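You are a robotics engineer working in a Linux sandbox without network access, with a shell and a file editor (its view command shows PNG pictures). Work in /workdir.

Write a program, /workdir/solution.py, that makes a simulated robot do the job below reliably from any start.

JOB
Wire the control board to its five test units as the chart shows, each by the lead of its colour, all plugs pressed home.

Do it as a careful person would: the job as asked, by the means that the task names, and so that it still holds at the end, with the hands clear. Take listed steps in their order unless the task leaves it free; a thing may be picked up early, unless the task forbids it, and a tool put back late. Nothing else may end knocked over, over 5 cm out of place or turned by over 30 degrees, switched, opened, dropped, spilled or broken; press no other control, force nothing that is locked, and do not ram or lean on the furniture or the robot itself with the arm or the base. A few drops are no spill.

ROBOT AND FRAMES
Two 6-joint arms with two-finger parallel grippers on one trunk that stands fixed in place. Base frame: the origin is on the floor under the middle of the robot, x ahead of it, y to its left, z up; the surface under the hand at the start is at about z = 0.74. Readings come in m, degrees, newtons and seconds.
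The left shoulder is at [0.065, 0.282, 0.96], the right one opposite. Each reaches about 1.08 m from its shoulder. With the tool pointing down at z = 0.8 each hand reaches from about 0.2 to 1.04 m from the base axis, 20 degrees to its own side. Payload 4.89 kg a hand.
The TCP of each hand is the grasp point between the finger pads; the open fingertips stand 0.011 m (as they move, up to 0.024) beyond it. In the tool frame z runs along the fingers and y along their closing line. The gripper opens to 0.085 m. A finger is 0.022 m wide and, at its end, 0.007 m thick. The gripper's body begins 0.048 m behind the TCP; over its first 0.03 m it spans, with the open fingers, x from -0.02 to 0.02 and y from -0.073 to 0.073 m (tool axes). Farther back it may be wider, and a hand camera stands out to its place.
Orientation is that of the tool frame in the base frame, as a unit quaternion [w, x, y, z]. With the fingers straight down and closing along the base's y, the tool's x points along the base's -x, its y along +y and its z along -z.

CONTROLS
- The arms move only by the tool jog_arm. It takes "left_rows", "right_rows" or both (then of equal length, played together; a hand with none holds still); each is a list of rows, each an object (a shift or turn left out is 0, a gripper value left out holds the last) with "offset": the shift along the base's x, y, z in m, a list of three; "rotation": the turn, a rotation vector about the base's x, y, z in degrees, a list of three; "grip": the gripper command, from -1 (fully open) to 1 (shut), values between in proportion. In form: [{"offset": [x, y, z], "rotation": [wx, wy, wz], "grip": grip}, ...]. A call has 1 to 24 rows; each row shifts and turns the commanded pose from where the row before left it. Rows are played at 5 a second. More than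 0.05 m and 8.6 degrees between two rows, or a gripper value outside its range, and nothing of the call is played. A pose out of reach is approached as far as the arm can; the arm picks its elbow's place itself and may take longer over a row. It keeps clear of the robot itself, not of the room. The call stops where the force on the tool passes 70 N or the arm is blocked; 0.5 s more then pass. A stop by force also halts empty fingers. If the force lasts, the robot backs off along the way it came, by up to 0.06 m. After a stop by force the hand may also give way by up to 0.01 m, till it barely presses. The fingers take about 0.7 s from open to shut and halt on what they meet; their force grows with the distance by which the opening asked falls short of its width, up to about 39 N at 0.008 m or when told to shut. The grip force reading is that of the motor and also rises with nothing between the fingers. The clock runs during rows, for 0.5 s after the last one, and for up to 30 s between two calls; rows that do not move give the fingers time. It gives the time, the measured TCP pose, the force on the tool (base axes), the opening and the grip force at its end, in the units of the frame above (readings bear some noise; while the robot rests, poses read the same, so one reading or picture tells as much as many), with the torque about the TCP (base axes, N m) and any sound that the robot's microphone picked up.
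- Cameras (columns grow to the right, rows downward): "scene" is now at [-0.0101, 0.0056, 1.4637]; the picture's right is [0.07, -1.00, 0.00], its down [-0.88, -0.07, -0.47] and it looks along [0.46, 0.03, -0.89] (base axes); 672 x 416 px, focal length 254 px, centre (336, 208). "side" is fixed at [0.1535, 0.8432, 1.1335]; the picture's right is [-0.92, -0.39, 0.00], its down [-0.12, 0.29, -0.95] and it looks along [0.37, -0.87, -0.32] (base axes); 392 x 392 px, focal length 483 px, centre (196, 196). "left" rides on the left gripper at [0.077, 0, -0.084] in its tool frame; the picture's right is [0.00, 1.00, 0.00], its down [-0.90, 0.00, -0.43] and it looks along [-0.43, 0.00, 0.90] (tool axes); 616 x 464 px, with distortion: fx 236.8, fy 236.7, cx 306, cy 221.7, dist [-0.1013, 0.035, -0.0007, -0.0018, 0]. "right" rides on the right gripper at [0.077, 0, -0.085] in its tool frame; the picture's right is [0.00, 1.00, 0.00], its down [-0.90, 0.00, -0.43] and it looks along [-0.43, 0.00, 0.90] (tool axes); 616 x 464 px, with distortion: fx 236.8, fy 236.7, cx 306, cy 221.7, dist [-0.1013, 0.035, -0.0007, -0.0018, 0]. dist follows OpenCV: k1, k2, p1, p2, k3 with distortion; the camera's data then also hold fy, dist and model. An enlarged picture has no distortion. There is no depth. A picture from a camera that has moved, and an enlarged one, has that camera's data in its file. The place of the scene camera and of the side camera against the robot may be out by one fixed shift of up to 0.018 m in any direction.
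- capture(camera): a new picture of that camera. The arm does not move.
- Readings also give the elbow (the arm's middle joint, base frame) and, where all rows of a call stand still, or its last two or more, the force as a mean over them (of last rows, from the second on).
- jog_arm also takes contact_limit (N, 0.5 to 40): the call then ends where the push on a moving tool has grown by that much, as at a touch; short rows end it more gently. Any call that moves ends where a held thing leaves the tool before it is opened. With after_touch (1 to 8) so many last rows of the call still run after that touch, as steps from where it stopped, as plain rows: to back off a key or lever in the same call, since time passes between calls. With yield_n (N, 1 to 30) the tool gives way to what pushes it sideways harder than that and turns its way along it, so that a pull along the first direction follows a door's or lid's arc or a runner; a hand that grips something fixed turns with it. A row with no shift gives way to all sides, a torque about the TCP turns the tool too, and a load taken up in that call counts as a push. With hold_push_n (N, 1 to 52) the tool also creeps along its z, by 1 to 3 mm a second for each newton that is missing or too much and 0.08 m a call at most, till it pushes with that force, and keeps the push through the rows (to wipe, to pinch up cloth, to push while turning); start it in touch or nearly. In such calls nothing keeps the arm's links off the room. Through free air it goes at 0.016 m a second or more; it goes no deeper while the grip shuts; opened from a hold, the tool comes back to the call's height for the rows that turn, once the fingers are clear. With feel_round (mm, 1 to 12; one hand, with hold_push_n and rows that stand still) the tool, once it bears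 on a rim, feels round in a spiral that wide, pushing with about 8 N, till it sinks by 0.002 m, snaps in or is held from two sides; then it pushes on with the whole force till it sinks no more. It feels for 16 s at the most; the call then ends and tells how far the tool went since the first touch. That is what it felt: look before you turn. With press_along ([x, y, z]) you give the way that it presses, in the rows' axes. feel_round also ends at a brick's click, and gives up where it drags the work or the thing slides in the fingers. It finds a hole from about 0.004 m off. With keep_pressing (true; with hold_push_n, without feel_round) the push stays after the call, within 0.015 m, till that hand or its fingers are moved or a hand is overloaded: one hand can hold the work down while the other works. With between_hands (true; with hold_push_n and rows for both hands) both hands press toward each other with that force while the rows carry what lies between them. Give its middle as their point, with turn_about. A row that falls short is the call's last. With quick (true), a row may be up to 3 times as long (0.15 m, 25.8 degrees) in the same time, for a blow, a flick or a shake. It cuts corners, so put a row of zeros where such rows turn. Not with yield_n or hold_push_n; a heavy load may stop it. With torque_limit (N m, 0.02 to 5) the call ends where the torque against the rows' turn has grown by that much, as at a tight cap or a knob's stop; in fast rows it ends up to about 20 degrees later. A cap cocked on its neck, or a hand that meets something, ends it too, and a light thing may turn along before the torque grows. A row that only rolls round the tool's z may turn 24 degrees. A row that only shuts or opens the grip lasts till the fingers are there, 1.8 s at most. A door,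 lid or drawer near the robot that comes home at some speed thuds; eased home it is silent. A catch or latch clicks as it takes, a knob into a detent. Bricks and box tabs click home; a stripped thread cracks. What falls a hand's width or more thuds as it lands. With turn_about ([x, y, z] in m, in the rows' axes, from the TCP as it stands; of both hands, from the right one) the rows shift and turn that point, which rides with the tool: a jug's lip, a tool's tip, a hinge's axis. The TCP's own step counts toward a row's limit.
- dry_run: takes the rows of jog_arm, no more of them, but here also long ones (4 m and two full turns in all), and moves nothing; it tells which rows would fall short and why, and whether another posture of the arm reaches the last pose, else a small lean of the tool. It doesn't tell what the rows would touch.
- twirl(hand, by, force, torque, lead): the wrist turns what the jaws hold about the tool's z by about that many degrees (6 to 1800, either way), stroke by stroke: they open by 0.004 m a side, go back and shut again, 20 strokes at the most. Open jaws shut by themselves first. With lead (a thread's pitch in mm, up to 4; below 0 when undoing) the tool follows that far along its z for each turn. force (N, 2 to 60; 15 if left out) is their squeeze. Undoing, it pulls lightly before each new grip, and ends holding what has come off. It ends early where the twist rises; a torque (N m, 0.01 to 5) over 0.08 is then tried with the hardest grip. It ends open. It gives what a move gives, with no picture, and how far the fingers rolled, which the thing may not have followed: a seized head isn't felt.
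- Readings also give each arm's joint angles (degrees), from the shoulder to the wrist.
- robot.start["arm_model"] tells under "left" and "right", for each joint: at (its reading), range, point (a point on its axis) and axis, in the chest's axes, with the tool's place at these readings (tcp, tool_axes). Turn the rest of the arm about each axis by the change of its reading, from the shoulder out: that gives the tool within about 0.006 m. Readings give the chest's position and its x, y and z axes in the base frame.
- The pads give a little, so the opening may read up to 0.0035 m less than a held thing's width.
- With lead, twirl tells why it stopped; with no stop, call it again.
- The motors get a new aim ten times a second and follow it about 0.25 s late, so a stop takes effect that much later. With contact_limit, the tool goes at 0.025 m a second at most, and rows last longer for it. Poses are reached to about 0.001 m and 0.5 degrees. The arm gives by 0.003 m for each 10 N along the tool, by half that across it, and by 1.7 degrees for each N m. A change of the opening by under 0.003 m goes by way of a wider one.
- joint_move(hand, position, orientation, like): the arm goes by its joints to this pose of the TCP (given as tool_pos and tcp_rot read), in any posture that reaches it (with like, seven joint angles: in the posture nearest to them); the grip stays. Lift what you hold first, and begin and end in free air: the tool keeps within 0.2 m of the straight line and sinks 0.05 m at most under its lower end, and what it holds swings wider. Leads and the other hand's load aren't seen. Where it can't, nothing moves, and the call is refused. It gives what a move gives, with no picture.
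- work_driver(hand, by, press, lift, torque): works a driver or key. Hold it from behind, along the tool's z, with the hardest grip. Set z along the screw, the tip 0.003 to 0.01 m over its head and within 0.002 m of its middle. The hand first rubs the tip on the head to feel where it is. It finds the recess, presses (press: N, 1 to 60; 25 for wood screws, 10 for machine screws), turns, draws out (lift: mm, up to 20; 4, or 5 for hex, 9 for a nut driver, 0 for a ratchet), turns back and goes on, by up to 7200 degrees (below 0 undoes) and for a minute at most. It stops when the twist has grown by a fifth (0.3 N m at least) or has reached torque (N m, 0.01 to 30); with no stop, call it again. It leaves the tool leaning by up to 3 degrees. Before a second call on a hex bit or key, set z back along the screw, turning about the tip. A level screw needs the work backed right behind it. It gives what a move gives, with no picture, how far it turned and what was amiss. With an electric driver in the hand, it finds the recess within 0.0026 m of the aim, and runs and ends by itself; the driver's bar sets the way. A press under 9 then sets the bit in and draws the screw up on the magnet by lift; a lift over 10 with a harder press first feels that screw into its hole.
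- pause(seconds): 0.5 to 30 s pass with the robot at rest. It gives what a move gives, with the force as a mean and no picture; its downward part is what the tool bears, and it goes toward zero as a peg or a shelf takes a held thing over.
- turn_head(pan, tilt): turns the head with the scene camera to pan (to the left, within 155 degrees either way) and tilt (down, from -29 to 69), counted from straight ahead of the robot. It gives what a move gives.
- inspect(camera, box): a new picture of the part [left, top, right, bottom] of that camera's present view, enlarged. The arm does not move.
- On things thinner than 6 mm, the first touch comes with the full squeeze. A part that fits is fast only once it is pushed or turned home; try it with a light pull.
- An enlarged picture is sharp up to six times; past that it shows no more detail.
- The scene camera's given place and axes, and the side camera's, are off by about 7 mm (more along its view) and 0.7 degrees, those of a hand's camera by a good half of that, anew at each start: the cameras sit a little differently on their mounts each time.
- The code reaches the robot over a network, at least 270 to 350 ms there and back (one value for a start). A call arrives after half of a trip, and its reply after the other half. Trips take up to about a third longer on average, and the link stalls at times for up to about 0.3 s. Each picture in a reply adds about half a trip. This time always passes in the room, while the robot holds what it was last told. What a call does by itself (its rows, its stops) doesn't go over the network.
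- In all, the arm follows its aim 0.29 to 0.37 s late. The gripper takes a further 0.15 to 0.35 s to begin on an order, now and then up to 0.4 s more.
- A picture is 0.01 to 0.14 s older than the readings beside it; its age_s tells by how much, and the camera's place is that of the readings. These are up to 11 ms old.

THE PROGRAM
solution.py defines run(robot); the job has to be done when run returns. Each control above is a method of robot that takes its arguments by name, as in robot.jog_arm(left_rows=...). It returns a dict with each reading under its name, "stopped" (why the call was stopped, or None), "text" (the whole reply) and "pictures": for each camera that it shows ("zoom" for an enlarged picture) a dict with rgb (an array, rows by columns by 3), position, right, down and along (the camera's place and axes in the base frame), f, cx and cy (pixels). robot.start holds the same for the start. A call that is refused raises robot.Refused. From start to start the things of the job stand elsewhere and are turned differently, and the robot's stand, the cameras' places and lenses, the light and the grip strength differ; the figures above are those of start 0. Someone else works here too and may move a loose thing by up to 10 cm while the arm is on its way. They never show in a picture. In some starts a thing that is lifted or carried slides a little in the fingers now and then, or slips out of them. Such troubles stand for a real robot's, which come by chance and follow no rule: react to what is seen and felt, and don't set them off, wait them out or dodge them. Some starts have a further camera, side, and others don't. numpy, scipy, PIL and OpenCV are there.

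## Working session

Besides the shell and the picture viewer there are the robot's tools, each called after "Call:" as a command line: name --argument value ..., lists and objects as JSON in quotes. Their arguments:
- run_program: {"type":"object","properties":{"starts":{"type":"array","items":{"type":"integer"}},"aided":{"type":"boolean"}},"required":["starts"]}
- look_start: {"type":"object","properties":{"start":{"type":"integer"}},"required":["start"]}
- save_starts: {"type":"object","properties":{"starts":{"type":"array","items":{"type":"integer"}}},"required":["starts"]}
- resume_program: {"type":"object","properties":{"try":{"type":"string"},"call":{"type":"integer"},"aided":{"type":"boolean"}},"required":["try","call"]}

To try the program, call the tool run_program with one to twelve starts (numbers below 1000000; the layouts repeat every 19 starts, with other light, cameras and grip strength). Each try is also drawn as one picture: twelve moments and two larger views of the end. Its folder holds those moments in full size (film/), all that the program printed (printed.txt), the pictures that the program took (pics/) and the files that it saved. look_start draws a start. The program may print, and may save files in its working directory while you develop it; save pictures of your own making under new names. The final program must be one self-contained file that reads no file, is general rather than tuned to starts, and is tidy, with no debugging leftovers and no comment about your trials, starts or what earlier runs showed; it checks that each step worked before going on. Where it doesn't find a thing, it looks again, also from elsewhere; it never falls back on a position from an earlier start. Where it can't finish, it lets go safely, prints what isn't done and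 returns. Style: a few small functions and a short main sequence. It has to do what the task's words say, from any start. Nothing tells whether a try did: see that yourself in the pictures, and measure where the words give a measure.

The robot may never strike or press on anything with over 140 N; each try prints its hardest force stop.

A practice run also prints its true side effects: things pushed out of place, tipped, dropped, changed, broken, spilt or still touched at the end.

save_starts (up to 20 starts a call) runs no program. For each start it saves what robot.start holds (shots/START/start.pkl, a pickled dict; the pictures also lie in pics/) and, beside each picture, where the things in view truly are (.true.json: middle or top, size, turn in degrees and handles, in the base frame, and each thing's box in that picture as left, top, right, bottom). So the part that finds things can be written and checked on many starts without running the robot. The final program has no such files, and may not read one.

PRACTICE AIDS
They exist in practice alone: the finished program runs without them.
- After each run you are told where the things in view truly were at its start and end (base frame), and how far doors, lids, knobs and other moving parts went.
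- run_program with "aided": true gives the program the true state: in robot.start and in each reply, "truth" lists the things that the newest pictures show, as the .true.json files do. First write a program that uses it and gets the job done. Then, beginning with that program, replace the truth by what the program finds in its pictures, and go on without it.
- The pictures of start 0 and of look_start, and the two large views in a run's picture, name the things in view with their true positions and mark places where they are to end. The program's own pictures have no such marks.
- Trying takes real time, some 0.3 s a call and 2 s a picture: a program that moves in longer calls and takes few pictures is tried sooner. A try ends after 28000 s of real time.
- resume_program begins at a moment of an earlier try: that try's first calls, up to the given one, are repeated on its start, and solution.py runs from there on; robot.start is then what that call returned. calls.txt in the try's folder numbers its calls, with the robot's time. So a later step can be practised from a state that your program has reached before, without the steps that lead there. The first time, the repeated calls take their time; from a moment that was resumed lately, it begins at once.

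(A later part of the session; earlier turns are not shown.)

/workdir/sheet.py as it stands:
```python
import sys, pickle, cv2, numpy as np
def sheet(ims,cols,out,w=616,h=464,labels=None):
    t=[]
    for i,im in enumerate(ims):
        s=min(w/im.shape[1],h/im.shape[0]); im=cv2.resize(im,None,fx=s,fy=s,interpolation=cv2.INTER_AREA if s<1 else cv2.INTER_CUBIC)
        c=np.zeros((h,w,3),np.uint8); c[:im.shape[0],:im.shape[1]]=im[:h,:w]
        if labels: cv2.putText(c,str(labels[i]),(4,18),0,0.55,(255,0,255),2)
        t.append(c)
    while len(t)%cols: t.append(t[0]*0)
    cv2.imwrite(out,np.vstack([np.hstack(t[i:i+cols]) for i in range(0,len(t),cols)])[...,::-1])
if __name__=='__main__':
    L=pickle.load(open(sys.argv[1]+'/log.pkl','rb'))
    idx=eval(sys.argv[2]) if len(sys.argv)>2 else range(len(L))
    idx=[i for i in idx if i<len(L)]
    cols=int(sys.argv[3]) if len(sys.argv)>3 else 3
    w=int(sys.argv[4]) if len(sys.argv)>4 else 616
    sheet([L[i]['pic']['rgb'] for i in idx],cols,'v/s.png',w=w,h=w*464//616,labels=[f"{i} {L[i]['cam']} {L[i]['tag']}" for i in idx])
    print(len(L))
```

```bash
cd /workdir; cat src/a_base.py src/b_survey.py
```

```text
"""Wire the control board to its five test units as the chart shows."""
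from contextlib import suppress
from itertools import product

import cv2
import numpy as np
from scipy.linalg import block_diag
from scipy.optimize import least_squares, linear_sum_assignment
from scipy.spatial.transform import Rotation

X, Y, Z = np.eye(3)
TABLE_Z = 0.74            # rough height of the bench; the survey measures it
SOCKET_HEIGHT = 0.037     # socket mouths above the bench
BENCH_DEPTH = 0.262       # how far the bench reaches in front of the sockets
LABEL_BEFORE = 0.024      # a socket's name is printed this far in front of it
TINTS = {"brown": (0.5, 0.33, 0.22), "red": (0.8, 0.18, 0.16), "yellow": (0.95, 0.8, 0.2),
         "white": (1.0, 1.0, 1.0), "blue": (0.16, 0.32, 0.7)}
ORDER = ("brown", "yellow", "red", "white", "blue")     # in which the leads are connected, if they lie free
# Hue, its tolerance, least and most saturation, least brightness; after white balance.
HUES = {"brown": (26, 15, 0.24, 0.72, 0.1), "red": (358, 12, 0.42, 1.1, 0.1), "yellow": (52, 13, 0.42, 1.1, 0.25),
        "white": (0, 190, -1, 0.15, 0.5), "blue": (218, 16, 0.42, 1.1, 0.15), "blade": (50, 190, -1, 0.17, 0.5)}
# Half sizes of a plug's body and blade: along it, across its wide side, across its thin side.
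LARGE = np.array([[0.0117, 0.0078, 0.00633], [0.0044, 0.0056, 0.0035]])
SMALL = np.array([[0.0117, 0.00633, 0.00633], [0.0044, 0.0042, 0.00215]])
SIZES = {"brown": LARGE, "red": LARGE, "yellow": SMALL, "white": SMALL, "blue": SMALL}
ROUND = 0.002             # radius of the body's edges
SHOULDER = np.array([0.065, 0.282, 0.96])     # of the left arm, as is PARKING
PARKING = np.array([0.45, 0.33, 1.38])
WIDEST = 0.085            # the gripper's full opening
FINGER_END = 0.0235       # how far the nearly shut fingers reach beyond the TCP
# The hand's cross-sections: distance behind the finger ends, half width, reach beyond the pad, room to keep.
SECTIONS = np.array([[0, 0.011, 0.007, 0.0009], [0.009, 0.011, 0.0105, 0.0012], [0.032, 0.011, 0.012, 0.002],
                     [0.042, 0.014, 0.032, 0.003], [0.075, 0.02, 0.046, 0.006], [0.105, 0.036, 0.056, 0.01],
                     [0.135, 0.045, 0.04, 0.015], [0.32, 0.06, 0.05, 0.02]])
# Corners of what stands about a socket, from the middle of its mouth.
HOUSING = np.array([[-0.039, -0.036, -0.05], [0.09, 0.036, 0]])
BOARD = np.array([[-0.056, -0.038, -0.05], [0.09, 0.038, -0.028]])
MACHINE = np.array([[0.041, -0.028, -0.05], [0.09, 0.028, 0.038]])       # on the units with large sockets
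READOUT = np.array([[0.038, -0.024, -0.05], [0.064, 0.024, 0.006]])      # on the others, one of these two
PROBE = np.array([[0.041, -0.008, -0.05], [0.058, 0.008, 0.022]])
SEATED = {"port": np.array([[-0.0065, -0.008, 0], [0.0065, 0.008, 0.06]]),
          "unit": np.array([[-0.0065, -0.008, 0], [0.0065, 0.008, 0.036]])}
PROUD = 0.0007            # a plug that seems to stand out by more than this is pressed again
RANDOM = np.random.default_rng(0)


class Trouble(Exception):
    """A step did not work."""


def unit(v):
    return v / np.linalg.norm(v)


def turn(axis, degrees):
    return Rotation.from_rotvec(np.asarray(axis, float) * degrees, degrees=True).as_matrix()


def tool_axes(yaw, lean, roll=0):
    """Tool pointing down, its fingers swung aside by roll and ahead by lean, then turned by yaw."""
    return turn(Z, yaw) @ turn(Y, -lean) @ turn(X, roll) @ np.diag([-1.0, 1.0, -1.0])


class View:
    """An undistorted picture with the place of its camera."""

    def __init__(self, picture, white=1.0):
        self.rgb = np.float32(picture["rgb"] / white)
        self.f = picture["f"]
        self.centre = np.array([picture["cx"], picture["cy"]]) - 0.5
        self.place = np.array(picture["position"], float)
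        self.axes = np.array([picture[k] for k in ("right", "down", "along")], float).T
        self.given = self.place, self.axes

    def correct(self, error):
        """Apply a mounting error: shift and turn in the camera's axes, shift in the base's."""
        place, axes = self.given
        self.place = place + axes @ error[:3] + error[6:]
        self.axes = axes @ Rotation.from_rotvec(error[3:6]).as_matrix()
        return self

    def pixel(self, points):
        local = (points - self.place) @ self.axes
        return self.centre + self.f * local[..., :2] / np.maximum(local[..., 2:], 1e-3)

    def point(self, pixel, height):
        ray = self.axes @ np.append((np.asarray(pixel) - self.centre) / self.f, 1)
        return self.place + ray * (height - self.place[2]) / ray[2]

    def sees(self, points, margin=0):
        pixel = self.pixel(points)
        return ((pixel >= margin) & (pixel <= np.array(self.rgb.shape[1::-1]) - 1 - margin)).all(-1)

    def sample(self, points, image=None):
        """The picture's values at a two-dimensional array of points in the room."""
        pixel = self.pixel(points).astype(np.float32)
        image = self.rgb if image is None else image
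        return cv2.remap(image, pixel, None, cv2.INTER_LINEAR, borderMode=cv2.BORDER_REPLICATE)


def plan_grid(centre, half_x, half_y, step):
    """Points of a level rectangle, laid out as the robot would read it."""
    rows, columns = round(half_x / step), round(half_y / step)
    down, right = np.mgrid[-rows:rows + 1, -columns:columns + 1]
    return centre - step * (down[..., None] * X + right[..., None] * Y)


def ink(rgb, size):
    """How much darker each pixel is than the surface around it, from 0 to 1."""
    grey = cv2.GaussianBlur(rgb.mean(2), (0, 0), 0.6)
    paper = cv2.morphologyEx(grey, cv2.MORPH_CLOSE, np.ones((size, size), np.uint8))
    return 1 - (grey + 1) / (paper + 1)


# ---------------------------------------------------------------- chart, sockets and labels

def word_shape(rgb):
    """A printed word, cut to its bounds and scaled so that two prints can be compared."""
    dark = ink(rgb, 15)
    count, parts, stats, _ = cv2.connectedComponentsWithStats(np.uint8(dark > 0.5 * dark.max()))
    letters = [i for i in range(1, count) if 0.6 * stats[1:, 3].max() < stats[i, 3] and stats[i, 2] > 1]
    if not letters:
        raise Trouble("a name could not be read")
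    left, top, width, height = cv2.boundingRect(np.uint8(np.isin(parts, letters)))
    shape = cv2.resize(dark[top:top + height, left:left + width], (72, 14), interpolation=cv2.INTER_AREA)
    shape = cv2.GaussianBlur(shape, (0, 0), 1.0)
    return unit((shape - shape.mean()).ravel())


def chart_boxes(rgb):
    """Corners of the outlined name boxes, clockwise from the top left."""
    for level in (0.12, 0.08, 0.16, 0.05):
        outlines, _ = cv2.findContours(np.uint8(ink(rgb, 21) < level), cv2.RETR_LIST, cv2.CHAIN_APPROX_NONE)
        boxes = []
        for outline in outlines:
            hull = cv2.convexHull(outline)
            corners = cv2.approxPolyDP(hull, 0.03 * cv2.arcLength(hull, True), True)[:, 0]
            short, long = sorted(cv2.minAreaRect(hull)[1])
            if len(corners) == 4 and short > 14 and 2.2 < long / short < 4 \
                    and cv2.contourArea(outline) > 0.7 * short * long:
                offsets = (corners - corners.mean(0)) / [3, 1]
                boxes.append(np.float32(corners[np.argsort(np.arctan2(*offsets.T[::-1]))]))
        if len(boxes) >= 10:
            size = np.median([cv2.contourArea(box) for box in boxes])
            boxes = [box for box in boxes if 0.6 < cv2.contourArea(box) / size < 1.6]
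        if len(boxes) == 10:
            return boxes
    raise Trouble("the chart's boxes were not found")


def straightened(rgb, corners):
    frame = np.float32([[-2, -3], [122, -3], [122, 43], [-2, 43]])
    return cv2.warpPerspective(rgb, cv2.getPerspectiveTransform(np.float32(corners), frame), (120, 40))


def read_chart(rgb):
    """The chart's lines as {colour: (shape of the port's name, shape of the unit's name)}."""
    boxes = sorted(chart_boxes(rgb), key=lambda box: box[:, 0].mean())
    ports, units = (sorted(side, key=lambda box: box[:, 1].mean()) for side in (boxes[:5], boxes[5:]))
    names, misfits = [], []
    for port, device in zip(ports, units):
        names.append([word_shape(straightened(rgb, box)) for box in (port, device)])
        paper = np.percentile(straightened(rgb, port), 75, axis=(0, 1))
        between = straightened(rgb, [port[1], device[0], device[3], port[2]]) / paper
        lines = cv2.blur(np.float32(np.percentile(between, 75, axis=1)), (1, 5))
        bar = lines[lines.sum(1).argmin()]
        misfits.append([np.linalg.norm(bar - tint) for tint in TINTS.values()])
    _, colours = linear_sum_assignment(misfits)
    return {list(TINTS)[colour]: pair for colour, pair in zip(colours, names)}


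def socket_marks(view, height):
    """Middles of the small dark rectangles on light faces that lie at this height."""
    step = 0.0005
    grid = plan_grid(view.point(np.array(view.rgb.shape[1::-1]) / 2, height), 0.2, 0.4, step)
    plan = view.sample(grid)
    dark, white = ink(plan, 25), np.percentile(view.rgb, 97, axis=(0, 1))
    outlines, _ = cv2.findContours(np.uint8(dark > 0.17), cv2.RETR_LIST, cv2.CHAIN_APPROX_NONE)
    marks = []
    for outline in outlines:
        left, top, width, depth = cv2.boundingRect(outline)
        if not (17 <= width <= 34 and 9 <= depth <= 24 and 1.15 < width / depth < 2.2
                and cv2.contourArea(outline) > 0.72 * (width - 1) * (depth - 1) and min(left, top) > 8):
            continue
        around = np.s_[top - 8:top + depth + 8, left - 8:left + width + 8]
        rim = np.ones(dark[around].shape, bool)
        rim[4:-4, 4:-4] = False
        face = np.median(plan[around][rim], 0) / white
        if dark[around][rim].mean() < 0.06 and face.min() > 0.75 * face.max() and view.sees(grid[around]).all():
            weight = np.clip(dark[around] * 6 - 0.6, 0, 1) * ~rim
            marks.append(np.tensordot(weight, grid[around], 2) / weight.sum())
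    return marks


def in_one_row(marks):
    """The most marks that stand on one line across the bench, from right to left."""
    marks = np.reshape(sorted(marks, key=lambda mark: mark[1]), (-1, 3))
    best = marks[:0]
    for i, first in enumerate(marks):
        for last in marks[i + 1:]:
            along = unit(last - first)
            row = marks[np.abs((marks - first) @ np.cross(Z, along)) < 0.004]
            if along[1] > 0.95 and len(row) > len(best):
                best = row
    return best


def adjust(views, sockets, offset):
    """Sockets and the hand camera's mounting error that agree best with all the views."""
    sightings = []
    for view in views:
        for mark in socket_marks(view, sockets[:, 2].mean()):
            gaps = np.linalg.norm(sockets - mark, axis=1)
            if gaps.min() < 0.014:
                sightings.append((view, gaps.argmin(), view.pixel(mark)))
    if np.bincount([index for _, index, _ in sightings], minlength=len(sockets)).min() < 1:
        raise Trouble("a socket was not seen from near")

    def misfit(values):
        error, places = np.r_[values[:6], offset], values[6:].reshape(-1, 3)
        pixels = [view.correct(error).pixel(places[index]) - seen for view, index, seen in sightings]
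        level = places[:, 2] - places[:, 2].mean()
        return np.r_[np.ravel(pixels), level / 0.001, values[:3] / 0.02, values[3:6] / 0.03]

    fit = least_squares(misfit, np.r_[np.zeros(6), sockets.ravel()], loss="soft_l1", f_scale=0.4, x_scale=0.001)
    if np.median(np.abs(fit.fun)) > 0.6:
        raise Trouble("the views of the sockets disagree")
    return fit.x[6:].reshape(-1, 3), np.r_[fit.x[:6], offset]


def label_shape(views, socket, half_width):
    """The word printed before a socket, from the view that shows it largest."""
    grid = plan_grid(socket - LABEL_BEFORE * X, 0.0075, half_width, 0.0003)
    showing = [view for view in views if view.sees(grid).all()]
    if not showing:
        raise Trouble("a label was not seen")
    view = max(showing, key=lambda v: cv2.contourArea(np.float32(v.pixel(grid[[0, 0, -1, -1], [0, -1, -1, 0]]))))
    return word_shape(view.sample(grid))


def assign_sockets(chart, sockets, views):
    """{colour: (board port, unit socket)}; the board's ports are the five closest together."""
    first = np.argmin(sockets[4:, 1] - sockets[:-4, 1])
    on_board = np.isin(np.arange(10), np.arange(first, first + 5))
    sides = []
    for side, group in enumerate((sockets[on_board], sockets[~on_board])):
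        half_width = min(np.diff(group[:, 1]).min() / 2, 0.024)
        labels = [label_shape(views, socket, half_width) for socket in group]
        likeness = np.array([[words[side] @ label for label in labels] for words in chart.values()])
        rows, columns = linear_sum_assignment(-likeness)
        if (likeness.argmax(1) != columns).sum() > 1 or likeness[rows, columns].mean() < 0.6:
            raise Trouble("the labels do not match the chart")
        sides.append(group[columns])
    return dict(zip(chart, zip(*sides)))
```

```bash
cd /workdir; cat src/b2_plug.py src/c_hand.py
```

```text
# ---------------------------------------------------------------- seeing plugs

class Plug:
    """A plug's pose: the middle of its body; axes toward the tip, across its wide and its thin side."""

    def __init__(self, colour, centre, axes, quality=0.0):
        self.colour, self.centre, self.axes, self.quality = colour, centre, axes, quality
        self.body, self.blade = SIZES[colour]

    @property
    def tip(self):
        return self.centre + (self.body[0] + 2 * self.blade[0]) * self.axes[:, 0]

    def carried(self, place, axes):
        """This pose, given in a frame with that place and those axes, in the frame outside."""
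        return Plug(self.colour, place + axes @ self.centre, axes @ self.axes, self.quality)

    def seen_from(self, place, axes):
        return self.carried(-axes.T @ place, axes.T)

    def width(self, direction):
        return 2 * np.abs(direction @ self.axes) @ self.body

    def squared(self, direction):
        """This pose, turned a little so that one of its side faces looks along the direction."""
        face = self.axes[:, 1 + np.abs(direction @ self.axes[:, 1:]).argmax()]
        change = Rotation.align_vectors([direction * np.sign(direction @ face)], [face])[0].as_matrix()
        return Plug(self.colour, self.centre.copy(), change @ self.axes, self.quality)


def colour_map(view, colour):
    """How well each pixel fits a colour, from 0 to 1."""
    hue, tolerance, palest, deepest, darkest = HUES[colour]
    h, s, v = cv2.split(cv2.cvtColor(cv2.GaussianBlur(view.rgb, (0, 0), 0.8), cv2.COLOR_RGB2HSV))
    margins = [(tolerance - np.abs((h - hue + 180) % 360 - 180)) / 6, (s - palest) / 0.08,
               (deepest - s) / 0.08, (v - darkest) / (0.4 * darkest)]
    return np.clip(np.min(margins, 0) + 0.5, 0, 1)


def slopes(image, blur):
    image = cv2.GaussianBlur(image, (0, 0), blur)
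    return [cv2.Sobel(image, cv2.CV_32F, dx, 1 - dx, scale=1 / 8) for dx in (1, 0)]


def edge_map(view):
    """Thin edges, each with its strength along twice its angle."""
    dx, dy = slopes(np.log(view.rgb + 0.06), 1.2)
    thin = cv2.Canny(np.int16(dx * 4000), np.int16(dy * 4000), 16, 32, L2gradient=True) > 0
    power = (dx * dx + dy * dy).sum(2) + 1e-9
    weight = thin / (power + 0.025 * np.sqrt(power))
    return np.dstack([(dx * dx - dy * dy).sum(2) * weight, (2 * dx * dy).sum(2) * weight])


def box_edges(half):
    """Points on a box's edges, with each edge's direction, its two faces' normals and the length stood for."""
    samples = []
    for axis in range(3):
        along, first, second = np.roll(np.eye(3), -axis, 0)
        count = max(2, round(half[axis] / 0.0015))
        for a, b in ((1, 1), (1, -1), (-1, 1), (-1, -1)):
            for share in (np.arange(count) + 0.5) * 2 / count - 1:
                point = (share * along + a * first + b * second) * half
                samples.append([point, along, a * first, b * second, np.full(3, 2000 * half[axis] / count)])
    return np.array(samples).transpose(1, 0, 2)


def behind_box(points, eye, half):
    ray = eye - points + 1e-9
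    near, far = (-half - points) / ray, (half - points) / ray
    return np.maximum(np.minimum(near, far).max(-1), 0) < np.maximum(near, far).min(-1)


class PlugMatcher:
    """Scores poses of a plug by how its outline, edges and colours meet those in some views."""

    def __init__(self, colour, views, centre, seated=False):
        self.colour, self.views, self.seated = colour, views, seated
        body, blade = SIZES[colour]
        self.parts = [(np.zeros(3), body, ROUND, box_edges(body - ROUND)),
                      ((body[0] + blade[0]) * X, blade, 0.0004, box_edges(blade - 0.0004))]
        self.spine = np.outer([-0.024, -0.02, -0.016, -0.007, 0, 0.007, 0.016, 0.019], X)
        self.scales = [view.f / ((centre - view.place) @ view.axes[:, 2]) for view in views]
        self.maps = [(edge_map(view), colour_map(view, colour), colour_map(view, "blade")) for view in views]
        self.fields = {}

    def blurred(self, blur):
        if blur not in self.fields:
            self.fields[blur] = []
            for scale, (edges, *colours) in zip(self.scales, self.maps):
                size = max(blur * scale, 1.0)
                near_edges = cv2.GaussianBlur(edges, (0, 0), size)
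                parts = [np.dstack([near_edges, *slopes(colour, size)]) * size * 2.5 for colour in colours]
                self.fields[blur].append((parts, cv2.GaussianBlur(np.dstack(colours), (0, 0), size)))
        return self.fields[blur]

    def outline(self, part, eye):
        """Edge points of a part as seen from the eye, their outward normals, weights and which are its rim."""
        middle, _, radius, (points, along, first, second, length) = self.parts[part]
        sight = eye - middle - points
        sight /= np.linalg.norm(sight, axis=-1, keepdims=True)
        away, toward = np.sort([(sight * first).sum(-1), (sight * second).sum(-1)], 0)
        rim = away < 0
        normal = np.cross(along, sight)
        foreshortening = np.linalg.norm(normal, axis=-1, keepdims=True) + 1e-9
        normal *= np.sign((normal * (first + second)).sum(-1, keepdims=True)) / foreshortening
        points = middle + points + radius * np.where(rim[..., None], normal, (first + second) * 0.707)
        other, half = self.parts[1 - part][:2]
        shown = np.where(rim, toward > 0, np.clip(away / 0.2 - 0.5, 0, 1))
        shown *= ~behind_box(points - other, eye - other, half - 0.0003)
        if part:  # the blade's root counts only where it stands clear of the body's front edge
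            shown *= np.where((first + second)[:, 0] < 0, np.clip(sight[..., 0] / 0.12 - 0.7, 0, 1), 1)
        return points, normal, shown * length[:, 0] * foreshortening[..., 0], rim

    def score(self, centres, axes, blur):
        total, to_room = 0, axes.transpose(0, 2, 1)
        for view, (fields, colours) in zip(self.views, self.blurred(blur)):
            eye = (view.place - centres)[:, None] @ axes
            for part, field in enumerate(fields[:1] if self.seated else fields):
                points, normal, weight, rim = self.outline(part, eye)
                right, down = ((normal @ to_room) @ view.axes[:, :2]).transpose(2, 0, 1)
                size = np.hypot(right, down) + 1e-9
                right, down = right / size, down / size
                cos2, sin2, rise_x, rise_y = view.sample(centres[:, None] + points @ to_room, field).transpose(2, 0, 1)
                edge = np.clip(cos2 * (right ** 2 - down ** 2) + sin2 * 2 * right * down, 0, 1)
                fall = -(rise_x * right + rise_y * down)
                total += (weight * np.where(rim, edge + fall - 0.3, 0.7 * edge - 0.15)).sum(1) * (1 + 0.5 * part)
            own, pale = view.sample(centres[:, None] + self.spine @ to_room, colours).transpose(2, 0, 1)
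            total += 8 * (own[:, :6] - 1).sum(1) + 8 * (pale[:, 6:] - 1).sum(1) * (not self.seated)
        return total / (100 * len(self.views))

    def refine(self, plug, blur, steps_to_pose, rounds, prior):
        """The best pose near a given one, by drawing poses ever closer about the best so far."""
        mean, spread = np.zeros(len(steps_to_pose)), np.eye(len(steps_to_pose))
        for _ in range(rounds):
            steps = np.vstack([mean, mean + RANDOM.normal(size=(63, len(mean))) @ np.linalg.cholesky(spread).T])
            shifts, turns = np.hsplit(steps @ steps_to_pose, 2)
            centres, axes = plug.centre + shifts, Rotation.from_rotvec(turns, degrees=True).as_matrix() @ plug.axes
            scores = self.score(centres, axes, blur) - (prior(centres, axes) if prior else 0)
            order = np.argsort(-scores)[:10]
            spread = 0.6 * spread + 0.04 * (steps[order] - mean).T @ (steps[order] - mean)
            mean = steps[order].mean(0)
        return Plug(self.colour, centres[order[0]], axes[order[0]], scores[order[0]])

    def best(self, guesses, shifts=(X, Y, Z), turns=(X, Y, Z), prior=None, near=False):
        """The best pose that the guesses lead to by shifts along and turns about the given axes."""
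        stages = (5, 0.0015, 0.002, 18, 7), (3, 0.0006, 0.001, 9, 12), (1, 0.0003, 0.0005, 4, 22)
        for keep, blur, shift, twist, rounds in stages[near:]:
            freedom = block_diag(shift * np.array(shifts), twist * np.array(turns))
            guesses = [self.refine(plug, blur, freedom, rounds, prior) for plug in guesses]
            guesses = sorted(guesses, key=lambda plug: -plug.quality)[:keep]
        return guesses[0]


def lumps(view, colour, centre, reach):
    """Places, at the centre's height, of patches of a colour that are thicker than a cord."""
    step = max(reach / 300, 0.0003)
    grid = plan_grid(centre, reach, reach, step)
    mask = (view.sample(grid, colour_map(view, colour)) > 0.5) & view.sees(grid)
    thickness = cv2.distanceTransform(np.uint8(mask), cv2.DIST_L2, 5) * step
    count, parts = cv2.connectedComponents(np.uint8(thickness > 0.0044))
    cores = [parts == i for i in range(1, count)]
    return [grid[core].mean(0) for core in cores if core.sum() * step ** 2 > 2e-5 and thickness[core].max() < 0.014]


def lies_free(view, colour, spot):
    """Whether a plug and the first piece of its cord are seen unbroken, with no other cord across them."""
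    grid = plan_grid(spot, 0.05, 0.05, 0.0005)
    mask = (view.sample(grid, colour_map(view, colour)) > 0.5) & view.sees(grid)
    _, parts = cv2.connectedComponents(np.uint8(mask))
    piece = grid[mask & (parts == parts[len(grid) // 2, len(grid) // 2])]
    return bool((np.linalg.norm(piece - spot, axis=1) > 0.045).any())


def meeting_point(views, points):
    """The point nearest to each view's line of sight through its point, and how far it misses them."""
    rays = [unit(point - view.place) for view, point in zip(views, points)]
    across = [np.eye(3) - np.outer(ray, ray) for ray in rays]
    point = np.linalg.solve(sum(across), sum(a @ view.place for a, view in zip(across, views)))
    return point, max(np.linalg.norm(a @ (point - view.place)) for a, view in zip(across, views))


def fit_plug(colour, views, centre):
    guesses = [Plug(colour, centre, turn(Z, yaw) @ turn(Y, 10) @ turn(X, roll))
               for yaw in range(0, 360, 45) for roll in (0, 60, 120)]
    return PlugMatcher(colour, views, centre).best(guesses)


def fit_held_plug(view, expected, closing):
    """The pose of a plug between the pads, which may have slid or swivelled from the expected one."""
    def prior(centres, frames):
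        misfits = [(centres - expected.centre) @ unit(expected.centre - view.place) / 0.002,
                   np.linalg.norm(frames[:, :, 0] - expected.axes[:, 0], axis=1) / 0.12]
        return 0.12 * (1 - 1 / (1 + np.square(misfits))).sum(0)

    def slipped(slide, swivel):
        centre = expected.centre + slide * expected.axes[:, 0]
        return Plug(expected.colour, centre, turn(closing, swivel) @ expected.axes)

    matcher = PlugMatcher(expected.colour, [view], expected.centre)
    much = [slipped(*slip) for slip in product((-0.008, -0.002, 0.003, 0.009), (-30, -10, 10, 30))]
    little = [slipped(slide, 0) for slide in (-0.006, -0.003, 0, 0.003, 0.006)]
    fits = [matcher.best(guesses, turns=[closing], prior=prior, near=guesses is little) for guesses in (much, little)]
    return max(fits, key=lambda fit: fit.quality)


def fit_again(view, plug):
    """The pose of a lying plug that may have been nudged since it was measured."""
    guesses = [Plug(plug.colour, plug.centre + shift, plug.axes) for shift in 0.005 * np.array([0 * X, X, -X, Y, -Y])]
    return PlugMatcher(plug.colour, [view], plug.centre).best(guesses, shifts=[X, Y], turns=[Z])


def fit_seated_plug(view, home):
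    """The pose of a plug whose blade is in its socket, though it may lean and stand out."""
    def prior(centres, frames):
        aside = (centres + 0.016 * frames[:, :, 0] - home.centre)[:, :2] / [0.0005, 0.001]
        out = np.maximum(centres[:, 2] - home.centre[2], 0)
        return 0.04 * np.square(aside).sum(1) + 2 * np.square(frames[:, :2, 0]).sum(1) + 15 * out

    guesses = [Plug(home.colour, home.centre + height * Z, home.axes) for height in (-0.001, 0, 0.002, 0.004, 0.007)]
    matcher = PlugMatcher(home.colour, [view], home.centre, seated=True)
    return matcher.best(guesses, turns=[X, Y], prior=prior, near=True)


# ---------------------------------------------------------------- the hands

def tool_angles(axes):
    """Yaw, lean and roll of a tool frame."""
    return Rotation.from_matrix(axes @ tool_axes(0, 0).T).as_euler("ZYX", degrees=True) * [1, -1, 1]


class Hand:
    """One hand: its moves, its readings and its camera. The other hand waits overhead while it works."""

    def __init__(self, robot, name):
        self.robot, self.name = robot, name
        self.side = 1 if name == "left" else -1
        self.other, self.parked = None, False
        self.reading, self.sounds = robot.start, ""
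        self.camera_error, self.white = np.zeros(9), 1.0
        self.lens = robot.start["pictures"][name]
        axes = np.array([self.lens[k] for k in ("right", "down", "along")]).T
        self.mount = (self.lens["position"] - self.place) @ self.axes, self.axes.T @ axes

    @property
    def place(self):
        return np.array(self.reading[self.name + "_tool_pos"])

    @property
    def axes(self):
        return Rotation.from_quat(np.roll(self.reading[self.name + "_tcp_rot"], -1)).as_matrix()

    @property
    def gap(self):
        return self.reading[self.name + "_finger_gap"]

    @property
    def load(self):
        return np.linalg.norm(self.reading[self.name + "_force"])

    def rows(self, poses, step=0.04, twist=8.0):
        """Rows that lead from the present pose through the given (place, axes) poses."""
        rows, place, axes = [], self.place, self.axes
        for goal, goal_axes in poses:
            first, last = tool_angles(axes), tool_angles(goal_axes)
            yaw, lean, roll = np.abs(last - first)
            count = int(max(np.linalg.norm(goal - place) / step, np.hypot(yaw + roll, lean) / twist)) + 1
            for angles in np.linspace(first, last, count + 1)[1:]:
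                change = Rotation.from_matrix(tool_axes(*angles) @ axes.T).as_rotvec(degrees=True)
                rows.append({"offset": ((goal - place) / count).tolist(), "rotation": change.tolist()})
                axes = tool_axes(*angles)
            place = goal
        return rows

    def play(self, rows, **options):
        if not self.parked:
            self.other.park()
        for first in range(0, len(rows), 24):
            try:
                self.reading = self.robot.jog_arm(**{self.name + "_rows": rows[first:first + 24]}, **options)
            except self.robot.Refused as refusal:
                raise Trouble(f"a move was refused ({refusal})") from refusal
            self.sounds += "".join(line for line in self.reading["text"].splitlines() if "heard" in line)
            if self.reading["stopped"]:
                return False
        return True

    def park(self):
        if not self.parked:
            self.parked = True
            self.rise(TABLE_Z + 0.21)
            self.play(self.rows([(PARKING * [1, self.side, 1], tool_axes(0, 0))]))

    def move(self, *poses, **options):
        """Go through the poses; tells whether nothing stopped the hand."""
        self.parked = False
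        return self.play(self.rows(poses) + [{}], **options)

    def go(self, *poses):
        if not self.move(*poses) or np.linalg.norm(self.place - poses[-1][0]) > 0.01:
            raise Trouble("the hand did not get through")

    def creep(self, place, axes):
        """Feel the way to a pose and take out what the joints' play leaves of an error."""
        for _ in range(3):
            if not self.move((place, axes), contact_limit=7) or np.linalg.norm(self.place - place) < 0.0009:
                break
        return np.linalg.norm(self.place - place)

    def rise(self, height):
        """Go straight up; where the arm is folded too tightly for that, turn the tool upright on the way."""
        for axes in (self.axes, tool_axes(tool_angles(self.axes)[0], 0)):
            if self.place[2] < height - 0.02:
                self.play(self.rows([(np.r_[self.place[:2], height], axes)]) + [{}])

    def open_to(self, gap):
        self.play([{"grip": 1 - 2 * gap / WIDEST}, {}])

    def shut(self):
        self.play([{"grip": 1}, {}])

    def reaches(self, *poses):
        """Whether the arm can pass the poses, with a little to spare toward the trunk."""
        self.other.park()
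        rows = self.rows([*poses, (poses[-1][0] - 0.008 * X, poses[-1][1])], 0.25, 40)
        try:
            return "would fall short" not in self.robot.dry_run(**{self.name + "_rows": rows})["text"]
        except self.robot.Refused:
            return False

    def look(self, centre, radius):
        """A picture from the hand's camera, enlarged around a point."""
        height, width = self.lens["rgb"].shape[:2]
        local = ((centre - self.place) @ self.axes - self.mount[0]) @ self.mount[1]
        lens = np.array([[self.lens["f"], 0, self.lens["cx"]], [0, self.lens["f"], self.lens["cy"]], Z])
        middle = cv2.projectPoints(local[None], np.zeros(3), np.zeros(3), lens,
                                   np.array(self.lens.get("dist", np.zeros(5)), float))[0].ravel()
        half = np.array([4 / 3, 1]) * np.clip(self.lens["f"] * radius / max(local[2], 0.05), 39, height / 2.1)
        middle = np.clip(middle, half, [width, height] - half)
        box = np.r_[middle - half, middle + half].round().astype(int).tolist()
        picture = self.robot.inspect(camera=self.name, box=box)["pictures"]["zoom"]
        return View(picture, self.white).correct(self.camera_error)


def look_at_chart(robot):
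    """Read the chart with the head's camera, from several angles if need be."""
    for pan, tilt, reach in ((0, 50, 0.4), (0, 42, 0.3), (-8, 46, 0.3), (8, 46, 0.3), (0, 40, 0.55)):
        robot.turn_head(pan=pan, tilt=tilt)
        scene = View(robot.capture(camera="scene")["pictures"]["scene"])
        corners = [[x, y + 0.012 * pan, z] for x, z in ((0.55, TABLE_Z), (0.85, 1.03)) for y in (-reach, reach)]
        pixels = np.clip(scene.pixel(np.array(corners)), 0, scene.rgb.shape[1::-1])
        box = np.r_[pixels.min(0), pixels.max(0)].astype(int).tolist()
        try:
            return read_chart(View(robot.inspect(camera="scene", box=box)["pictures"]["zoom"]).rgb)
        except Trouble:
            continue
    raise Trouble("the chart could not be read")


def find_row(hand):
    """Rough places of the ten sockets."""
    height, marks = TABLE_Z + SOCKET_HEIGHT, []
    for x, y in ((0.47, 0.17), (0.47, 0.0), (0.47, -0.17), (0.42, -0.28), (0.51, -0.1), (0.51, 0.08), (0.42, 0.28)):
        hand.move((np.array([x, hand.side * y, 0.93]), tool_axes(0, 0)))
        for mark in socket_marks(hand.look(np.array([x - 0.01, hand.side * y, height]), 0.13), height):
            if all(np.linalg.norm(mark - other) > 0.016 for other in marks):
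                marks.append(mark)
        if len(in_one_row(marks)) == 10:
            return in_one_row(marks)
    raise Trouble("the ten sockets were not found")


def measure_row(hand, row):
    """Measure the sockets and calibrate the hand's camera on them; gives them and the views taken."""
    stations = [(row[8:], 0, 0), (row[6:9], 0, 35), (row[3:8], -70, -10), (row[3:8], 0, 0), (row[3:8], 70, -10),
                (row[3:8], 0, -40), (row[:3], 0, 0), (row[1:4], 0, 35)]
    views, mounts, gaps = [], [], []
    for group, yaw, lean in stations:
        middle = group.mean(0)
        ahead = (0.012 + 0.001 * abs(lean)) * (-1 if lean > 0 else 1)
        hand.move((middle + 0.1 * Z + ahead * turn(Z, yaw) @ X, tool_axes(yaw, lean)))
        views.append(hand.look(middle - 0.01 * X, 0.085))
        mounts.append(np.c_[views[-1].given[1], np.eye(3)])
        gaps.append(views[-1].given[0] - hand.place)
    offset = -np.linalg.lstsq(np.vstack(mounts), np.hstack(gaps), rcond=None)[0][3:]
    sockets, hand.camera_error = adjust(views, row, offset)
    hand.white *= np.median(views[6].sample(plan_grid(sockets[1] - 0.011 * X, 0.003, 0.015, 0.001)), axis=(0, 1))
    return sockets, views


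def survey(left, right):
    """Read the chart, let both hands measure the sockets and tell which lead goes where."""
    for hands in ((right, left), (left, right)):
        try:
            left.park()
            right.park()
            chart = look_at_chart(left.robot)
            first, first_views = measure_row(hands[0], find_row(hands[0]))
            second, second_views = measure_row(hands[1], first)
            return assign_sockets(chart, (first + second) / 2, first_views + second_views)
        except Trouble as trouble:
            print(f"survey: {trouble}")
    raise Trouble("it is not known which lead goes where")
```

```bash
cd /workdir; cat src/d_plan.py src/dev.py; ls runs | tail -30
```

```text
# ---------------------------------------------------------------- planning grips

def hand_points(gap):
    """Points of the hand and its camera in the tool's frame, and the room that each needs."""
    points = [(x, 0, -0.084, 0.01) for x in (0.05, 0.064, 0.077)]
    for behind in np.r_[0:0.05:0.005, 0.05:0.32:0.013]:
        half, reach, room = (np.interp(behind, SECTIONS[:, 0], column) for column in SECTIONS.T[1:])
        inner = gap / 2 if behind < 0.06 else 0
        points += [(x, side * y, FINGER_END - behind, room) for x in np.linspace(-half, half, 4)
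                   for y in np.linspace(inner, gap / 2 + reach, 3) for side in (-1, 1)]
    return np.array(points)[:, :3], np.array(points)[:, 3]


def wrist_bottom(hand, place, axes):
    """Height of the underside of the joint between forearm and wrist; it sinks as the tool points outward."""
    wrist = place - 0.242 * axes[:, 2]
    outward = axes[:, 2] @ unit((wrist - SHOULDER * [1, hand.side, 1]) * [1, 1, 0])
    return wrist[2] - 0.1 * max(outward, 0) / np.hypot(outward, axes[2, 2]) - 0.092


class Bench:
    """The sockets, keyed by (colour, end), which of them hold a plug, and the room left to the hand."""

    def __init__(self, wiring):
        self.sockets = {(colour, end): socket for colour, pair in wiring.items()
                        for end, socket in zip(("port", "unit"), pair)}
        self.filled = set()
        self.row, self.middle, self.top = np.mean(list(self.sockets.values()), 0)
        self.table = self.top - SOCKET_HEIGHT
        self.boxes = []
        for (colour, end), socket in self.sockets.items():
            fittings = [BOARD] if end == "port" else [MACHINE] if SIZES[colour] is LARGE else [READOUT, PROBE]
            self.boxes += [socket + shape for shape in (HOUSING, *fittings)]

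    def seated(self, colour):
        return [(colour, end) for end in ("port", "unit") if (colour, end) in self.filled]

    def empty(self, colour):
        """A lead's empty sockets; the port first, for a unit can also be reached from the side."""
        return [(colour, end) for end in ("port", "unit") if (colour, end) not in self.filled]

    def side(self, colour):
        """1 if a lead's unit stands to the left of its port, else -1."""
        return np.sign(self.sockets[colour, "unit"][1] - self.sockets[colour, "port"][1])

    def home(self, key, flip=1):
        """A plug's pose when it is pressed home; it fits either way round."""
        return Plug(key[0], self.sockets[key] + 0.0113 * Z, np.array([-Z, flip * Y, flip * X]).T)

    def on_row(self, point):
        return any(((HOUSING[0] <= point - socket) & (point - socket <= HOUSING[1]))[:2].all()
                   for socket in self.sockets.values())

    def room(self, hand, place, axes, gap):
        """The hand's least spare room at a pose; below zero it comes too near to something."""
        low, high = np.swapaxes(self.boxes + [self.sockets[key] + SEATED[key[1]] for key in self.filled], 0, 1)
        points, needed = hand_points(gap)
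        points = place + points @ axes.T
        height = points[:, 2] - self.table
        to_chart = np.maximum(self.row + 0.09 + 0.5 * height - points[:, 0], height - 0.27)
        near = points[height < 0.12, None]
        to_boxes = np.full(len(points), 1.0)
        to_boxes[height < 0.12] = np.maximum(low - near, near - high).max(2).min(1)
        spare = np.min([height, to_chart, to_boxes], 0) - needed
        return min(spare.min(), wrist_bottom(hand, place, axes) - self.table)


class Grip:
    """A way to take a plug: from which face, how far off square, how steeply from behind and how deep."""

    def __init__(self, face, skew, slant, depth):
        self.face, self.skew, self.slant, self.depth = face, skew, slant, depth

    def pose(self, plug, skew=None):
        """The tool's pose: the fingers end short of the body's front, and the camera sees the blade."""
        side = plug.axes @ turn(X, self.face + (self.skew if skew is None else skew))
        cos, sin = np.cos(np.radians(self.slant)), np.sin(np.radians(self.slant))
        place = [0.008 - FINGER_END * cos - 0.011 * sin, 0, FINGER_END * sin + 0.011 * cos - self.depth]
        return plug.centre + side @ place, side @ tool_axes(180, self.slant - 90)

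    def held(self, plug):
        """The plug in the tool's frame once the pads have squared it."""
        return plug.seen_from(*self.pose(plug, 0))

    def opening(self, plug):
        return plug.width(self.pose(plug)[1][:, 1]) + 0.011

    def awkwardness(self, plug):
        tipped = self.pose(plug)[1][2, 1]
        return (self.skew / 14) ** 2 + ((self.slant - 36) / 10) ** 2 + (0.007 - self.depth) / 0.003 + 2 * tipped ** 2


def tool_pose(held, goal):
    """The tool's pose that puts a held plug at the goal."""
    axes = goal.axes @ held.axes.T
    return goal.centre - axes @ held.centre, axes


def way_in(bench, place, axes):
    """Poses on the way to a socket: where the plug is looked at over the bare bench, then ever nearer."""
    back = -unit(axes[:, 2] * [1, 1, 0])
    across = np.clip(place[1] + 0.025 * back[1], bench.middle - 0.21, bench.middle + 0.21)
    return [(np.array([bench.row - 0.13, across, bench.table + 0.145]), tool_axes(tool_angles(axes)[0], -15)),
            (place + 0.02 * back + 0.06 * Z, axes), (place + 0.02 * back + 0.028 * Z, axes)]


def way_down(bench, place, axes):
    return [(np.r_[place[:2], bench.table + 0.2], axes), (place + 0.04 * Z, axes)]


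def seating(hand, bench, held, tightest=-0.001):
    """An empty socket and a tool pose that seats the held plug, from the front or the side away from its cord."""
    for key in bench.empty(held.colour):
        poses = [tool_pose(held, bench.home(key, flip)) for flip in (1, -1)]
        for place, axes in sorted(poses, key=lambda pose: hand.side * pose[1][1, 2]):
            wraps = any(axes[1, 2] * np.sign(bench.sockets[other][1] - place[1]) < -0.2
                        for other in bench.seated(held.colour))
            if axes[0, 2] > -0.2 and axes[2, 2] < -0.5 and not wraps \
                    and bench.room(hand, place, axes, held.width(Y) + 0.007) > tightest \
                    and hand.reaches(*way_in(bench, place, axes), (place, axes)):
                return key, place, axes
    return None


def possible_grips(hand, bench, plug, slants, depths, spread):
    """Grips with room for the hand, the handiest first; spread varies the choice after a failure."""
    grips = []
    for face, skew, slant in product((0, 90, 180, 270), range(-32, 33, 8), slants):
        axes = Grip(face, skew, slant, 0).pose(plug)[1]
        if axes[2, 2] < -0.45 and abs(axes[2, 1]) < 0.75:
            choices = (Grip(face, skew, slant, depth) for depth in depths)
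            roomy = (grip for grip in choices if bench.room(hand, *grip.pose(plug), grip.opening(plug)) > 0)
            grips.append(next(roomy, None))
    return sorted(filter(None, grips), key=lambda grip: grip.awkwardness(plug) + spread * RANDOM.random())


def can_take(hand, bench, plug, grip):
    place, axes = grip.pose(plug)
    return hand.reaches(*way_down(bench, place, axes), (place, axes))


def grip_to_seat(hand, bench, plug, spread):
    """A grip with which the plug can be taken and seated; None if there is none."""
    grips = possible_grips(hand, bench, plug, (25, 31, 37, 43, 49), (0.007, 0.0052, 0.004, 0.003, 0.002), spread)
    seatable = {}
    for grip in grips[:20]:
        kind = grip.face, grip.slant
        if kind not in seatable:
            swivelled = Grip(grip.face, grip.skew, grip.slant + 4, grip.depth)
            seatable[kind] = all(seating(hand, bench, way.held(plug)) for way in (swivelled, grip))
        if seatable[kind] and can_take(hand, bench, plug, grip):
            return grip
    return None


def grip_to_move(hand, bench, plug, spread):
    """Any grip with which the plug can be laid elsewhere; None if there is none."""
    grips = possible_grips(hand, bench, plug, (43, 55, 70, 90), (0.0052, 0.003, 0.001, -0.001), spread)
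    return next((grip for grip in grips[:20] if can_take(hand, bench, plug, grip)), None)


# ---- development only
import pickle, sys, builtins
np.set_printoptions(precision=4, suppress=True, linewidth=200)
LOG = []
import time
CAP, WALL, T0 = 900, 3300, time.time()
class Cap(BaseException): pass
TAG = ['']
DETAIL = open('detail.txt', 'w', buffering=1)
def note(*a):
    builtins.print(*a, file=DETAIL)
class Spy:
    def __init__(s, robot):
        s.robot = robot; s.start = robot.start; s.Refused = robot.Refused; s.last = robot.start; s.truth = None; s.n = 0; s.hands = {}
    def __getattr__(s, name):
        f = getattr(s.robot, name)
        def call(**k):
            if s.n > CAP or time.time() - T0 > WALL: raise Cap(f'CAP {s.n} {time.time() - T0:.0f}s')
            r = f(**k); s.n += 1
            H = 'right' if 'right_rows' in k or k.get('camera') == 'right' else 'left'
            if 'left_tool_pos' in r:
                s.last = r
                known = ('time_s', 'left_', 'right_', 'chest', 'head pan', 'left joints', 'right joints')
                extra = [l for l in r['text'].split('\n') if l and not l.startswith(known)]
                note(f"  #{s.n} t={r['time_s']} {H[0].upper()}", len(k.get(H + '_rows', [])), {a: b for a, b in k.items() if 'rows' not in a} or '', r[H + '_tool_pos'],
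                     tool_angles(Rotation.from_quat(np.roll(r[H + '_tcp_rot'], -1)).as_matrix()).round(0), 'F', r[H + '_force'], 'gap', r[H + '_finger_gap'], r['stopped'] or '', *extra)
            if name == 'dry_run' and 'would fall short' in r['text']:
                note(f"  #{s.n} dry", r['text'][:200])
            if name == 'inspect':
                p = dict(r['pictures']['zoom']); p['rgb'] = cv2.imencode('.png', p['rgb'])[1]
                s.truth = r.get('truth'); h = s.hands[H]
                LOG.append(dict(tag=TAG[0], cam=k['camera'], pic=p, n=s.n, truth=s.truth, err=h.camera_error, white=h.white,
                                r={a.replace(H, 'left'): b for a, b in s.last.items() if a.startswith(H + '_') or a == 'time_s'}))
                with open('log.pkl', 'ab') as o: pickle.dump(LOG[-1], o)
                note(f"  #{s.n} pic {len(LOG) - 1} {TAG[0]}")
            return r
        return call

import builtins, time, traceback
EVENTS = []
def print(*a, file=None):
    if file is None: EVENTS.append(' '.join(map(str, a))); file = DETAIL; a = ('>>>',) + a
    builtins.print(*a, file=file)
SPY = []
def _angs(p):
    y, pi, r = Rotation.from_matrix(p.axes).as_euler('ZYX', degrees=True); return np.array([y, pi, (r + 90) % 180 - 90]).round(0)
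def _err(p):
    T = [t for t in (SPY[0].truth or []) if t['name'] == p.colour + ' plug']
    if not T: return ''
    t = min(T, key=lambda t: np.linalg.norm(t['centre'] - p.centre))
    tilt = np.degrees(np.arccos(abs(p.axes[2, 0])))
    return f"ERR {((p.centre - t['centre']) * 1e3).round(1)} dtilt {tilt - t['tilt']:.0f}"
def _show(v):
    if isinstance(v, Plug): return f"{v.colour}{v.centre.round(4)}{_angs(v)} q{v.quality:.2f}"
    if isinstance(v, Grip): return f"Grip({v.face},{v.skew},{v.slant},{v.depth})"
    if isinstance(v, (tuple, list)): return '(' + ', '.join(_show(x) for x in v) + ')'
    if isinstance(v, np.ndarray): return str(v.round(4).tolist() if v.ndim > 1 else v.round(4)) if v.shape != (3, 3) else 'axes' + str(tool_angles(v).round(0))
    if isinstance(v, Hand): return v.name
    if isinstance(v, (Bench, View)): return ''
    if isinstance(v, float): return '%.4f' % v
    return str(v)
def _wrap(name, tag=True):
    f = globals()[name]
    def g(*a, **k):
        old = TAG[0]
        col = [x if isinstance(x, str) else x.colour for x in a if isinstance(x, (str, Plug))]
        if tag: TAG[0] = name + ' ' + ''.join(col[:1]); note(name, *[_show(x) for x in a], k or '')
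        t0 = time.process_time()
        try: r = f(*a, **k)
        finally: TAG[0] = old
        note('=', name, _show(r), _err(r) if isinstance(r, Plug) and r.centre[2] > 0.5 else '', f'cpu {time.process_time() - t0:.1f}')
        with open('res.pkl', 'ab') as o:
            pickle.dump((name, len(LOG), [vars(x) if isinstance(x, (Plug, Grip)) else x for x in (*a, r) if not isinstance(x, (Hand, Bench, View, list, tuple))]), o)
        return r
    globals()[name] = g
for _n in 'comb_clear press_firmly doubtful_plugs standing_out overview plug_spots measure_plug grip_to_seat grip_to_move pick_up draw_clear measure_held sweep_mouth press_home let_go lay_down take_seated unplug press_again'.split(): _wrap(_n)
for _n in 'fit_plug fit_again fit_held_plug fit_seated_plug adjust'.split(): _wrap(_n, False)
_run, _init, _binit = run, Hand.__init__, Bench.__init__
def _hinit(s, robot, name):
    _init(s, robot, name); SPY[0].hands[name] = s
def _bi(s, wiring):
    _binit(s, wiring); pickle.dump((wiring, SPY[0].hands['left'].white), open('wiring.pkl', 'wb'))
Hand.__init__ = _hinit; Bench.__init__ = _bi
def run(robot):
    SPY.append(Spy(robot))
    try: _run(SPY[0])
    except Cap as e: EVENTS.append(str(e))
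    except Exception: EVENTS.append(traceback.format_exc()[-600:])
    builtins.print(f"t={SPY[0].last['time_s']} calls={SPY[0].n} wall={time.time() - T0:.0f}", '; '.join(e.replace(' lead: the', ':')[-300:] for e in dict.fromkeys(EVENTS))[:600])
023_start72
023_start74
024_start61
024_start67
024_start69
024_start74
025_start75
025_start78
025_start79
025_start80
025_start82
025_start83
025_start85
025_start86
025_start87
025_start88
025_start89
025_start92
026_start100
026_start101
026_start102
026_start103
026_start104
026_start105
026_start106
026_start95
026_start96
026_start97
026_start98
026_start99
```

```bash
cd /workdir/runs/026_start102; ls; cat printed.txt | head -40; sed -n '500,585p' calls.txt
```

```text
calls.txt
film
film.png
pics
printed.txt
solution.py
yellow lead: the plug cannot be seated as it is held
blue lead: something was in the fingers' way
All five leads are plugged in.
500 1068.9 s jog_arm
501 1071.5 s jog_arm
502 1071.8 s inspect
503 1074.2 s jog_arm
504 1077.4 s jog_arm
505 1077.7 s inspect
506 1080.2 s jog_arm
507 1082.7 s jog_arm
508 1083.1 s inspect
509 1085.6 s jog_arm
510 1087.4 s jog_arm
511 1091.2 s jog_arm
512 1096.2 s jog_arm
513 1099.4 s jog_arm
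514 1100.8 s jog_arm
515 1102.1 s jog_arm
516 1104.1 s jog_arm
517 1106.1 s jog_arm
518 1108.2 s jog_arm
519 1110.0 s jog_arm
520 1112.2 s jog_arm
521 1114.0 s jog_arm
522 1116.6 s jog_arm
523 1116.9 s inspect
524 1119.2 s jog_arm
525 1121.1 s jog_arm
526 1121.5 s inspect
527 1123.8 s jog_arm
528 1125.8 s jog_arm
529 1126.2 s inspect
530 1128.5 s jog_arm
531 1131.1 s jog_arm
532 1131.5 s inspect
533 1133.8 s jog_arm
534 1137.0 s jog_arm
535 1137.3 s inspect
536 1139.7 s jog_arm
537 1142.3 s jog_arm
538 1142.5 s inspect
539 1144.9 s jog_arm
540 1147.3 s jog_arm
541 1147.6 s inspect
542 1149.5 s jog_arm
543 1151.3 s jog_arm
544 1154.7 s jog_arm
545 1158.9 s jog_arm
546 1159.2 s inspect
547 1161.5 s jog_arm
548 1163.7 s jog_arm
549 1164.1 s inspect
550 1166.4 s jog_arm
551 1168.6 s jog_arm
552 1169.0 s inspect
553 1171.4 s jog_arm
554 1173.6 s jog_arm
555 1174.0 s inspect
556 1176.4 s jog_arm
557 1179.0 s jog_arm
558 1179.4 s inspect
559 1181.8 s jog_arm
560 1185.0 s jog_arm
561 1185.3 s inspect
562 1187.6 s jog_arm
563 1190.1 s jog_arm
564 1190.5 s inspect
565 1192.8 s jog_arm
566 1194.6 s jog_arm
567 1198.4 s jog_arm
568 1203.4 s jog_arm
569 1206.7 s jog_arm
570 1208.0 s jog_arm
571 1209.4 s jog_arm
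572 1215.6 s jog_arm
573 1217.6 s jog_arm
574 1219.5 s jog_arm
575 1221.7 s jog_arm
576 1223.9 s jog_arm
577 1225.7 s jog_arm
578 1228.3 s jog_arm
579 1228.6 s inspect
580 1231.0 s jog_arm
581 1232.9 s jog_arm
582 1233.2 s inspect
583 1235.5 s jog_arm
584 1237.5 s jog_arm
585 1237.8 s inspect
```

```bash
cd /workdir; cat pv.py; cat runs/026_start105/printed.txt; head -30 runs/026_start105/calls.txt; python3 pv.py 026_start105 0 30 4 460
```

```text
import sys,cv2,glob
from sheet import sheet
run,a,b=sys.argv[1],int(sys.argv[2]),int(sys.argv[3]); cols=int(sys.argv[4]); w=int(sys.argv[5])
fs=[f for f in sorted(glob.glob(f'runs/{run}/pics/*_zoom.png')) if a<=int(f.split('/')[-1].split('_')[0])<=b]
sheet([cv2.imread(f)[...,::-1] for f in fs],cols,'v/s.png',w=w,h=w*3//4,labels=[f.split('/')[-1].split('_')[0] for f in fs]); print(len(fs))
survey: the ten sockets were not found
yellow lead: something was in the fingers' way
All five leads are plugged in.
1 3.1 s jog_arm
2 6.1 s jog_arm
3 7.6 s turn_head
4 8.0 s capture
5 8.5 s inspect
6 12.3 s jog_arm
7 12.7 s inspect
8 15.2 s jog_arm
9 15.6 s inspect
10 18.1 s jog_arm
11 18.6 s inspect
12 21.0 s jog_arm
13 21.4 s inspect
14 24.2 s jog_arm
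15 24.6 s inspect
16 27.2 s jog_arm
17 27.5 s inspect
18 30.4 s jog_arm
19 30.7 s inspect
20 32.6 s jog_arm
21 35.8 s jog_arm
22 37.1 s turn_head
23 37.5 s capture
24 38.0 s inspect
25 41.8 s jog_arm
26 42.2 s inspect
27 44.8 s jog_arm
28 45.1 s inspect
29 48.2 s jog_arm
30 48.5 s inspect
9
```

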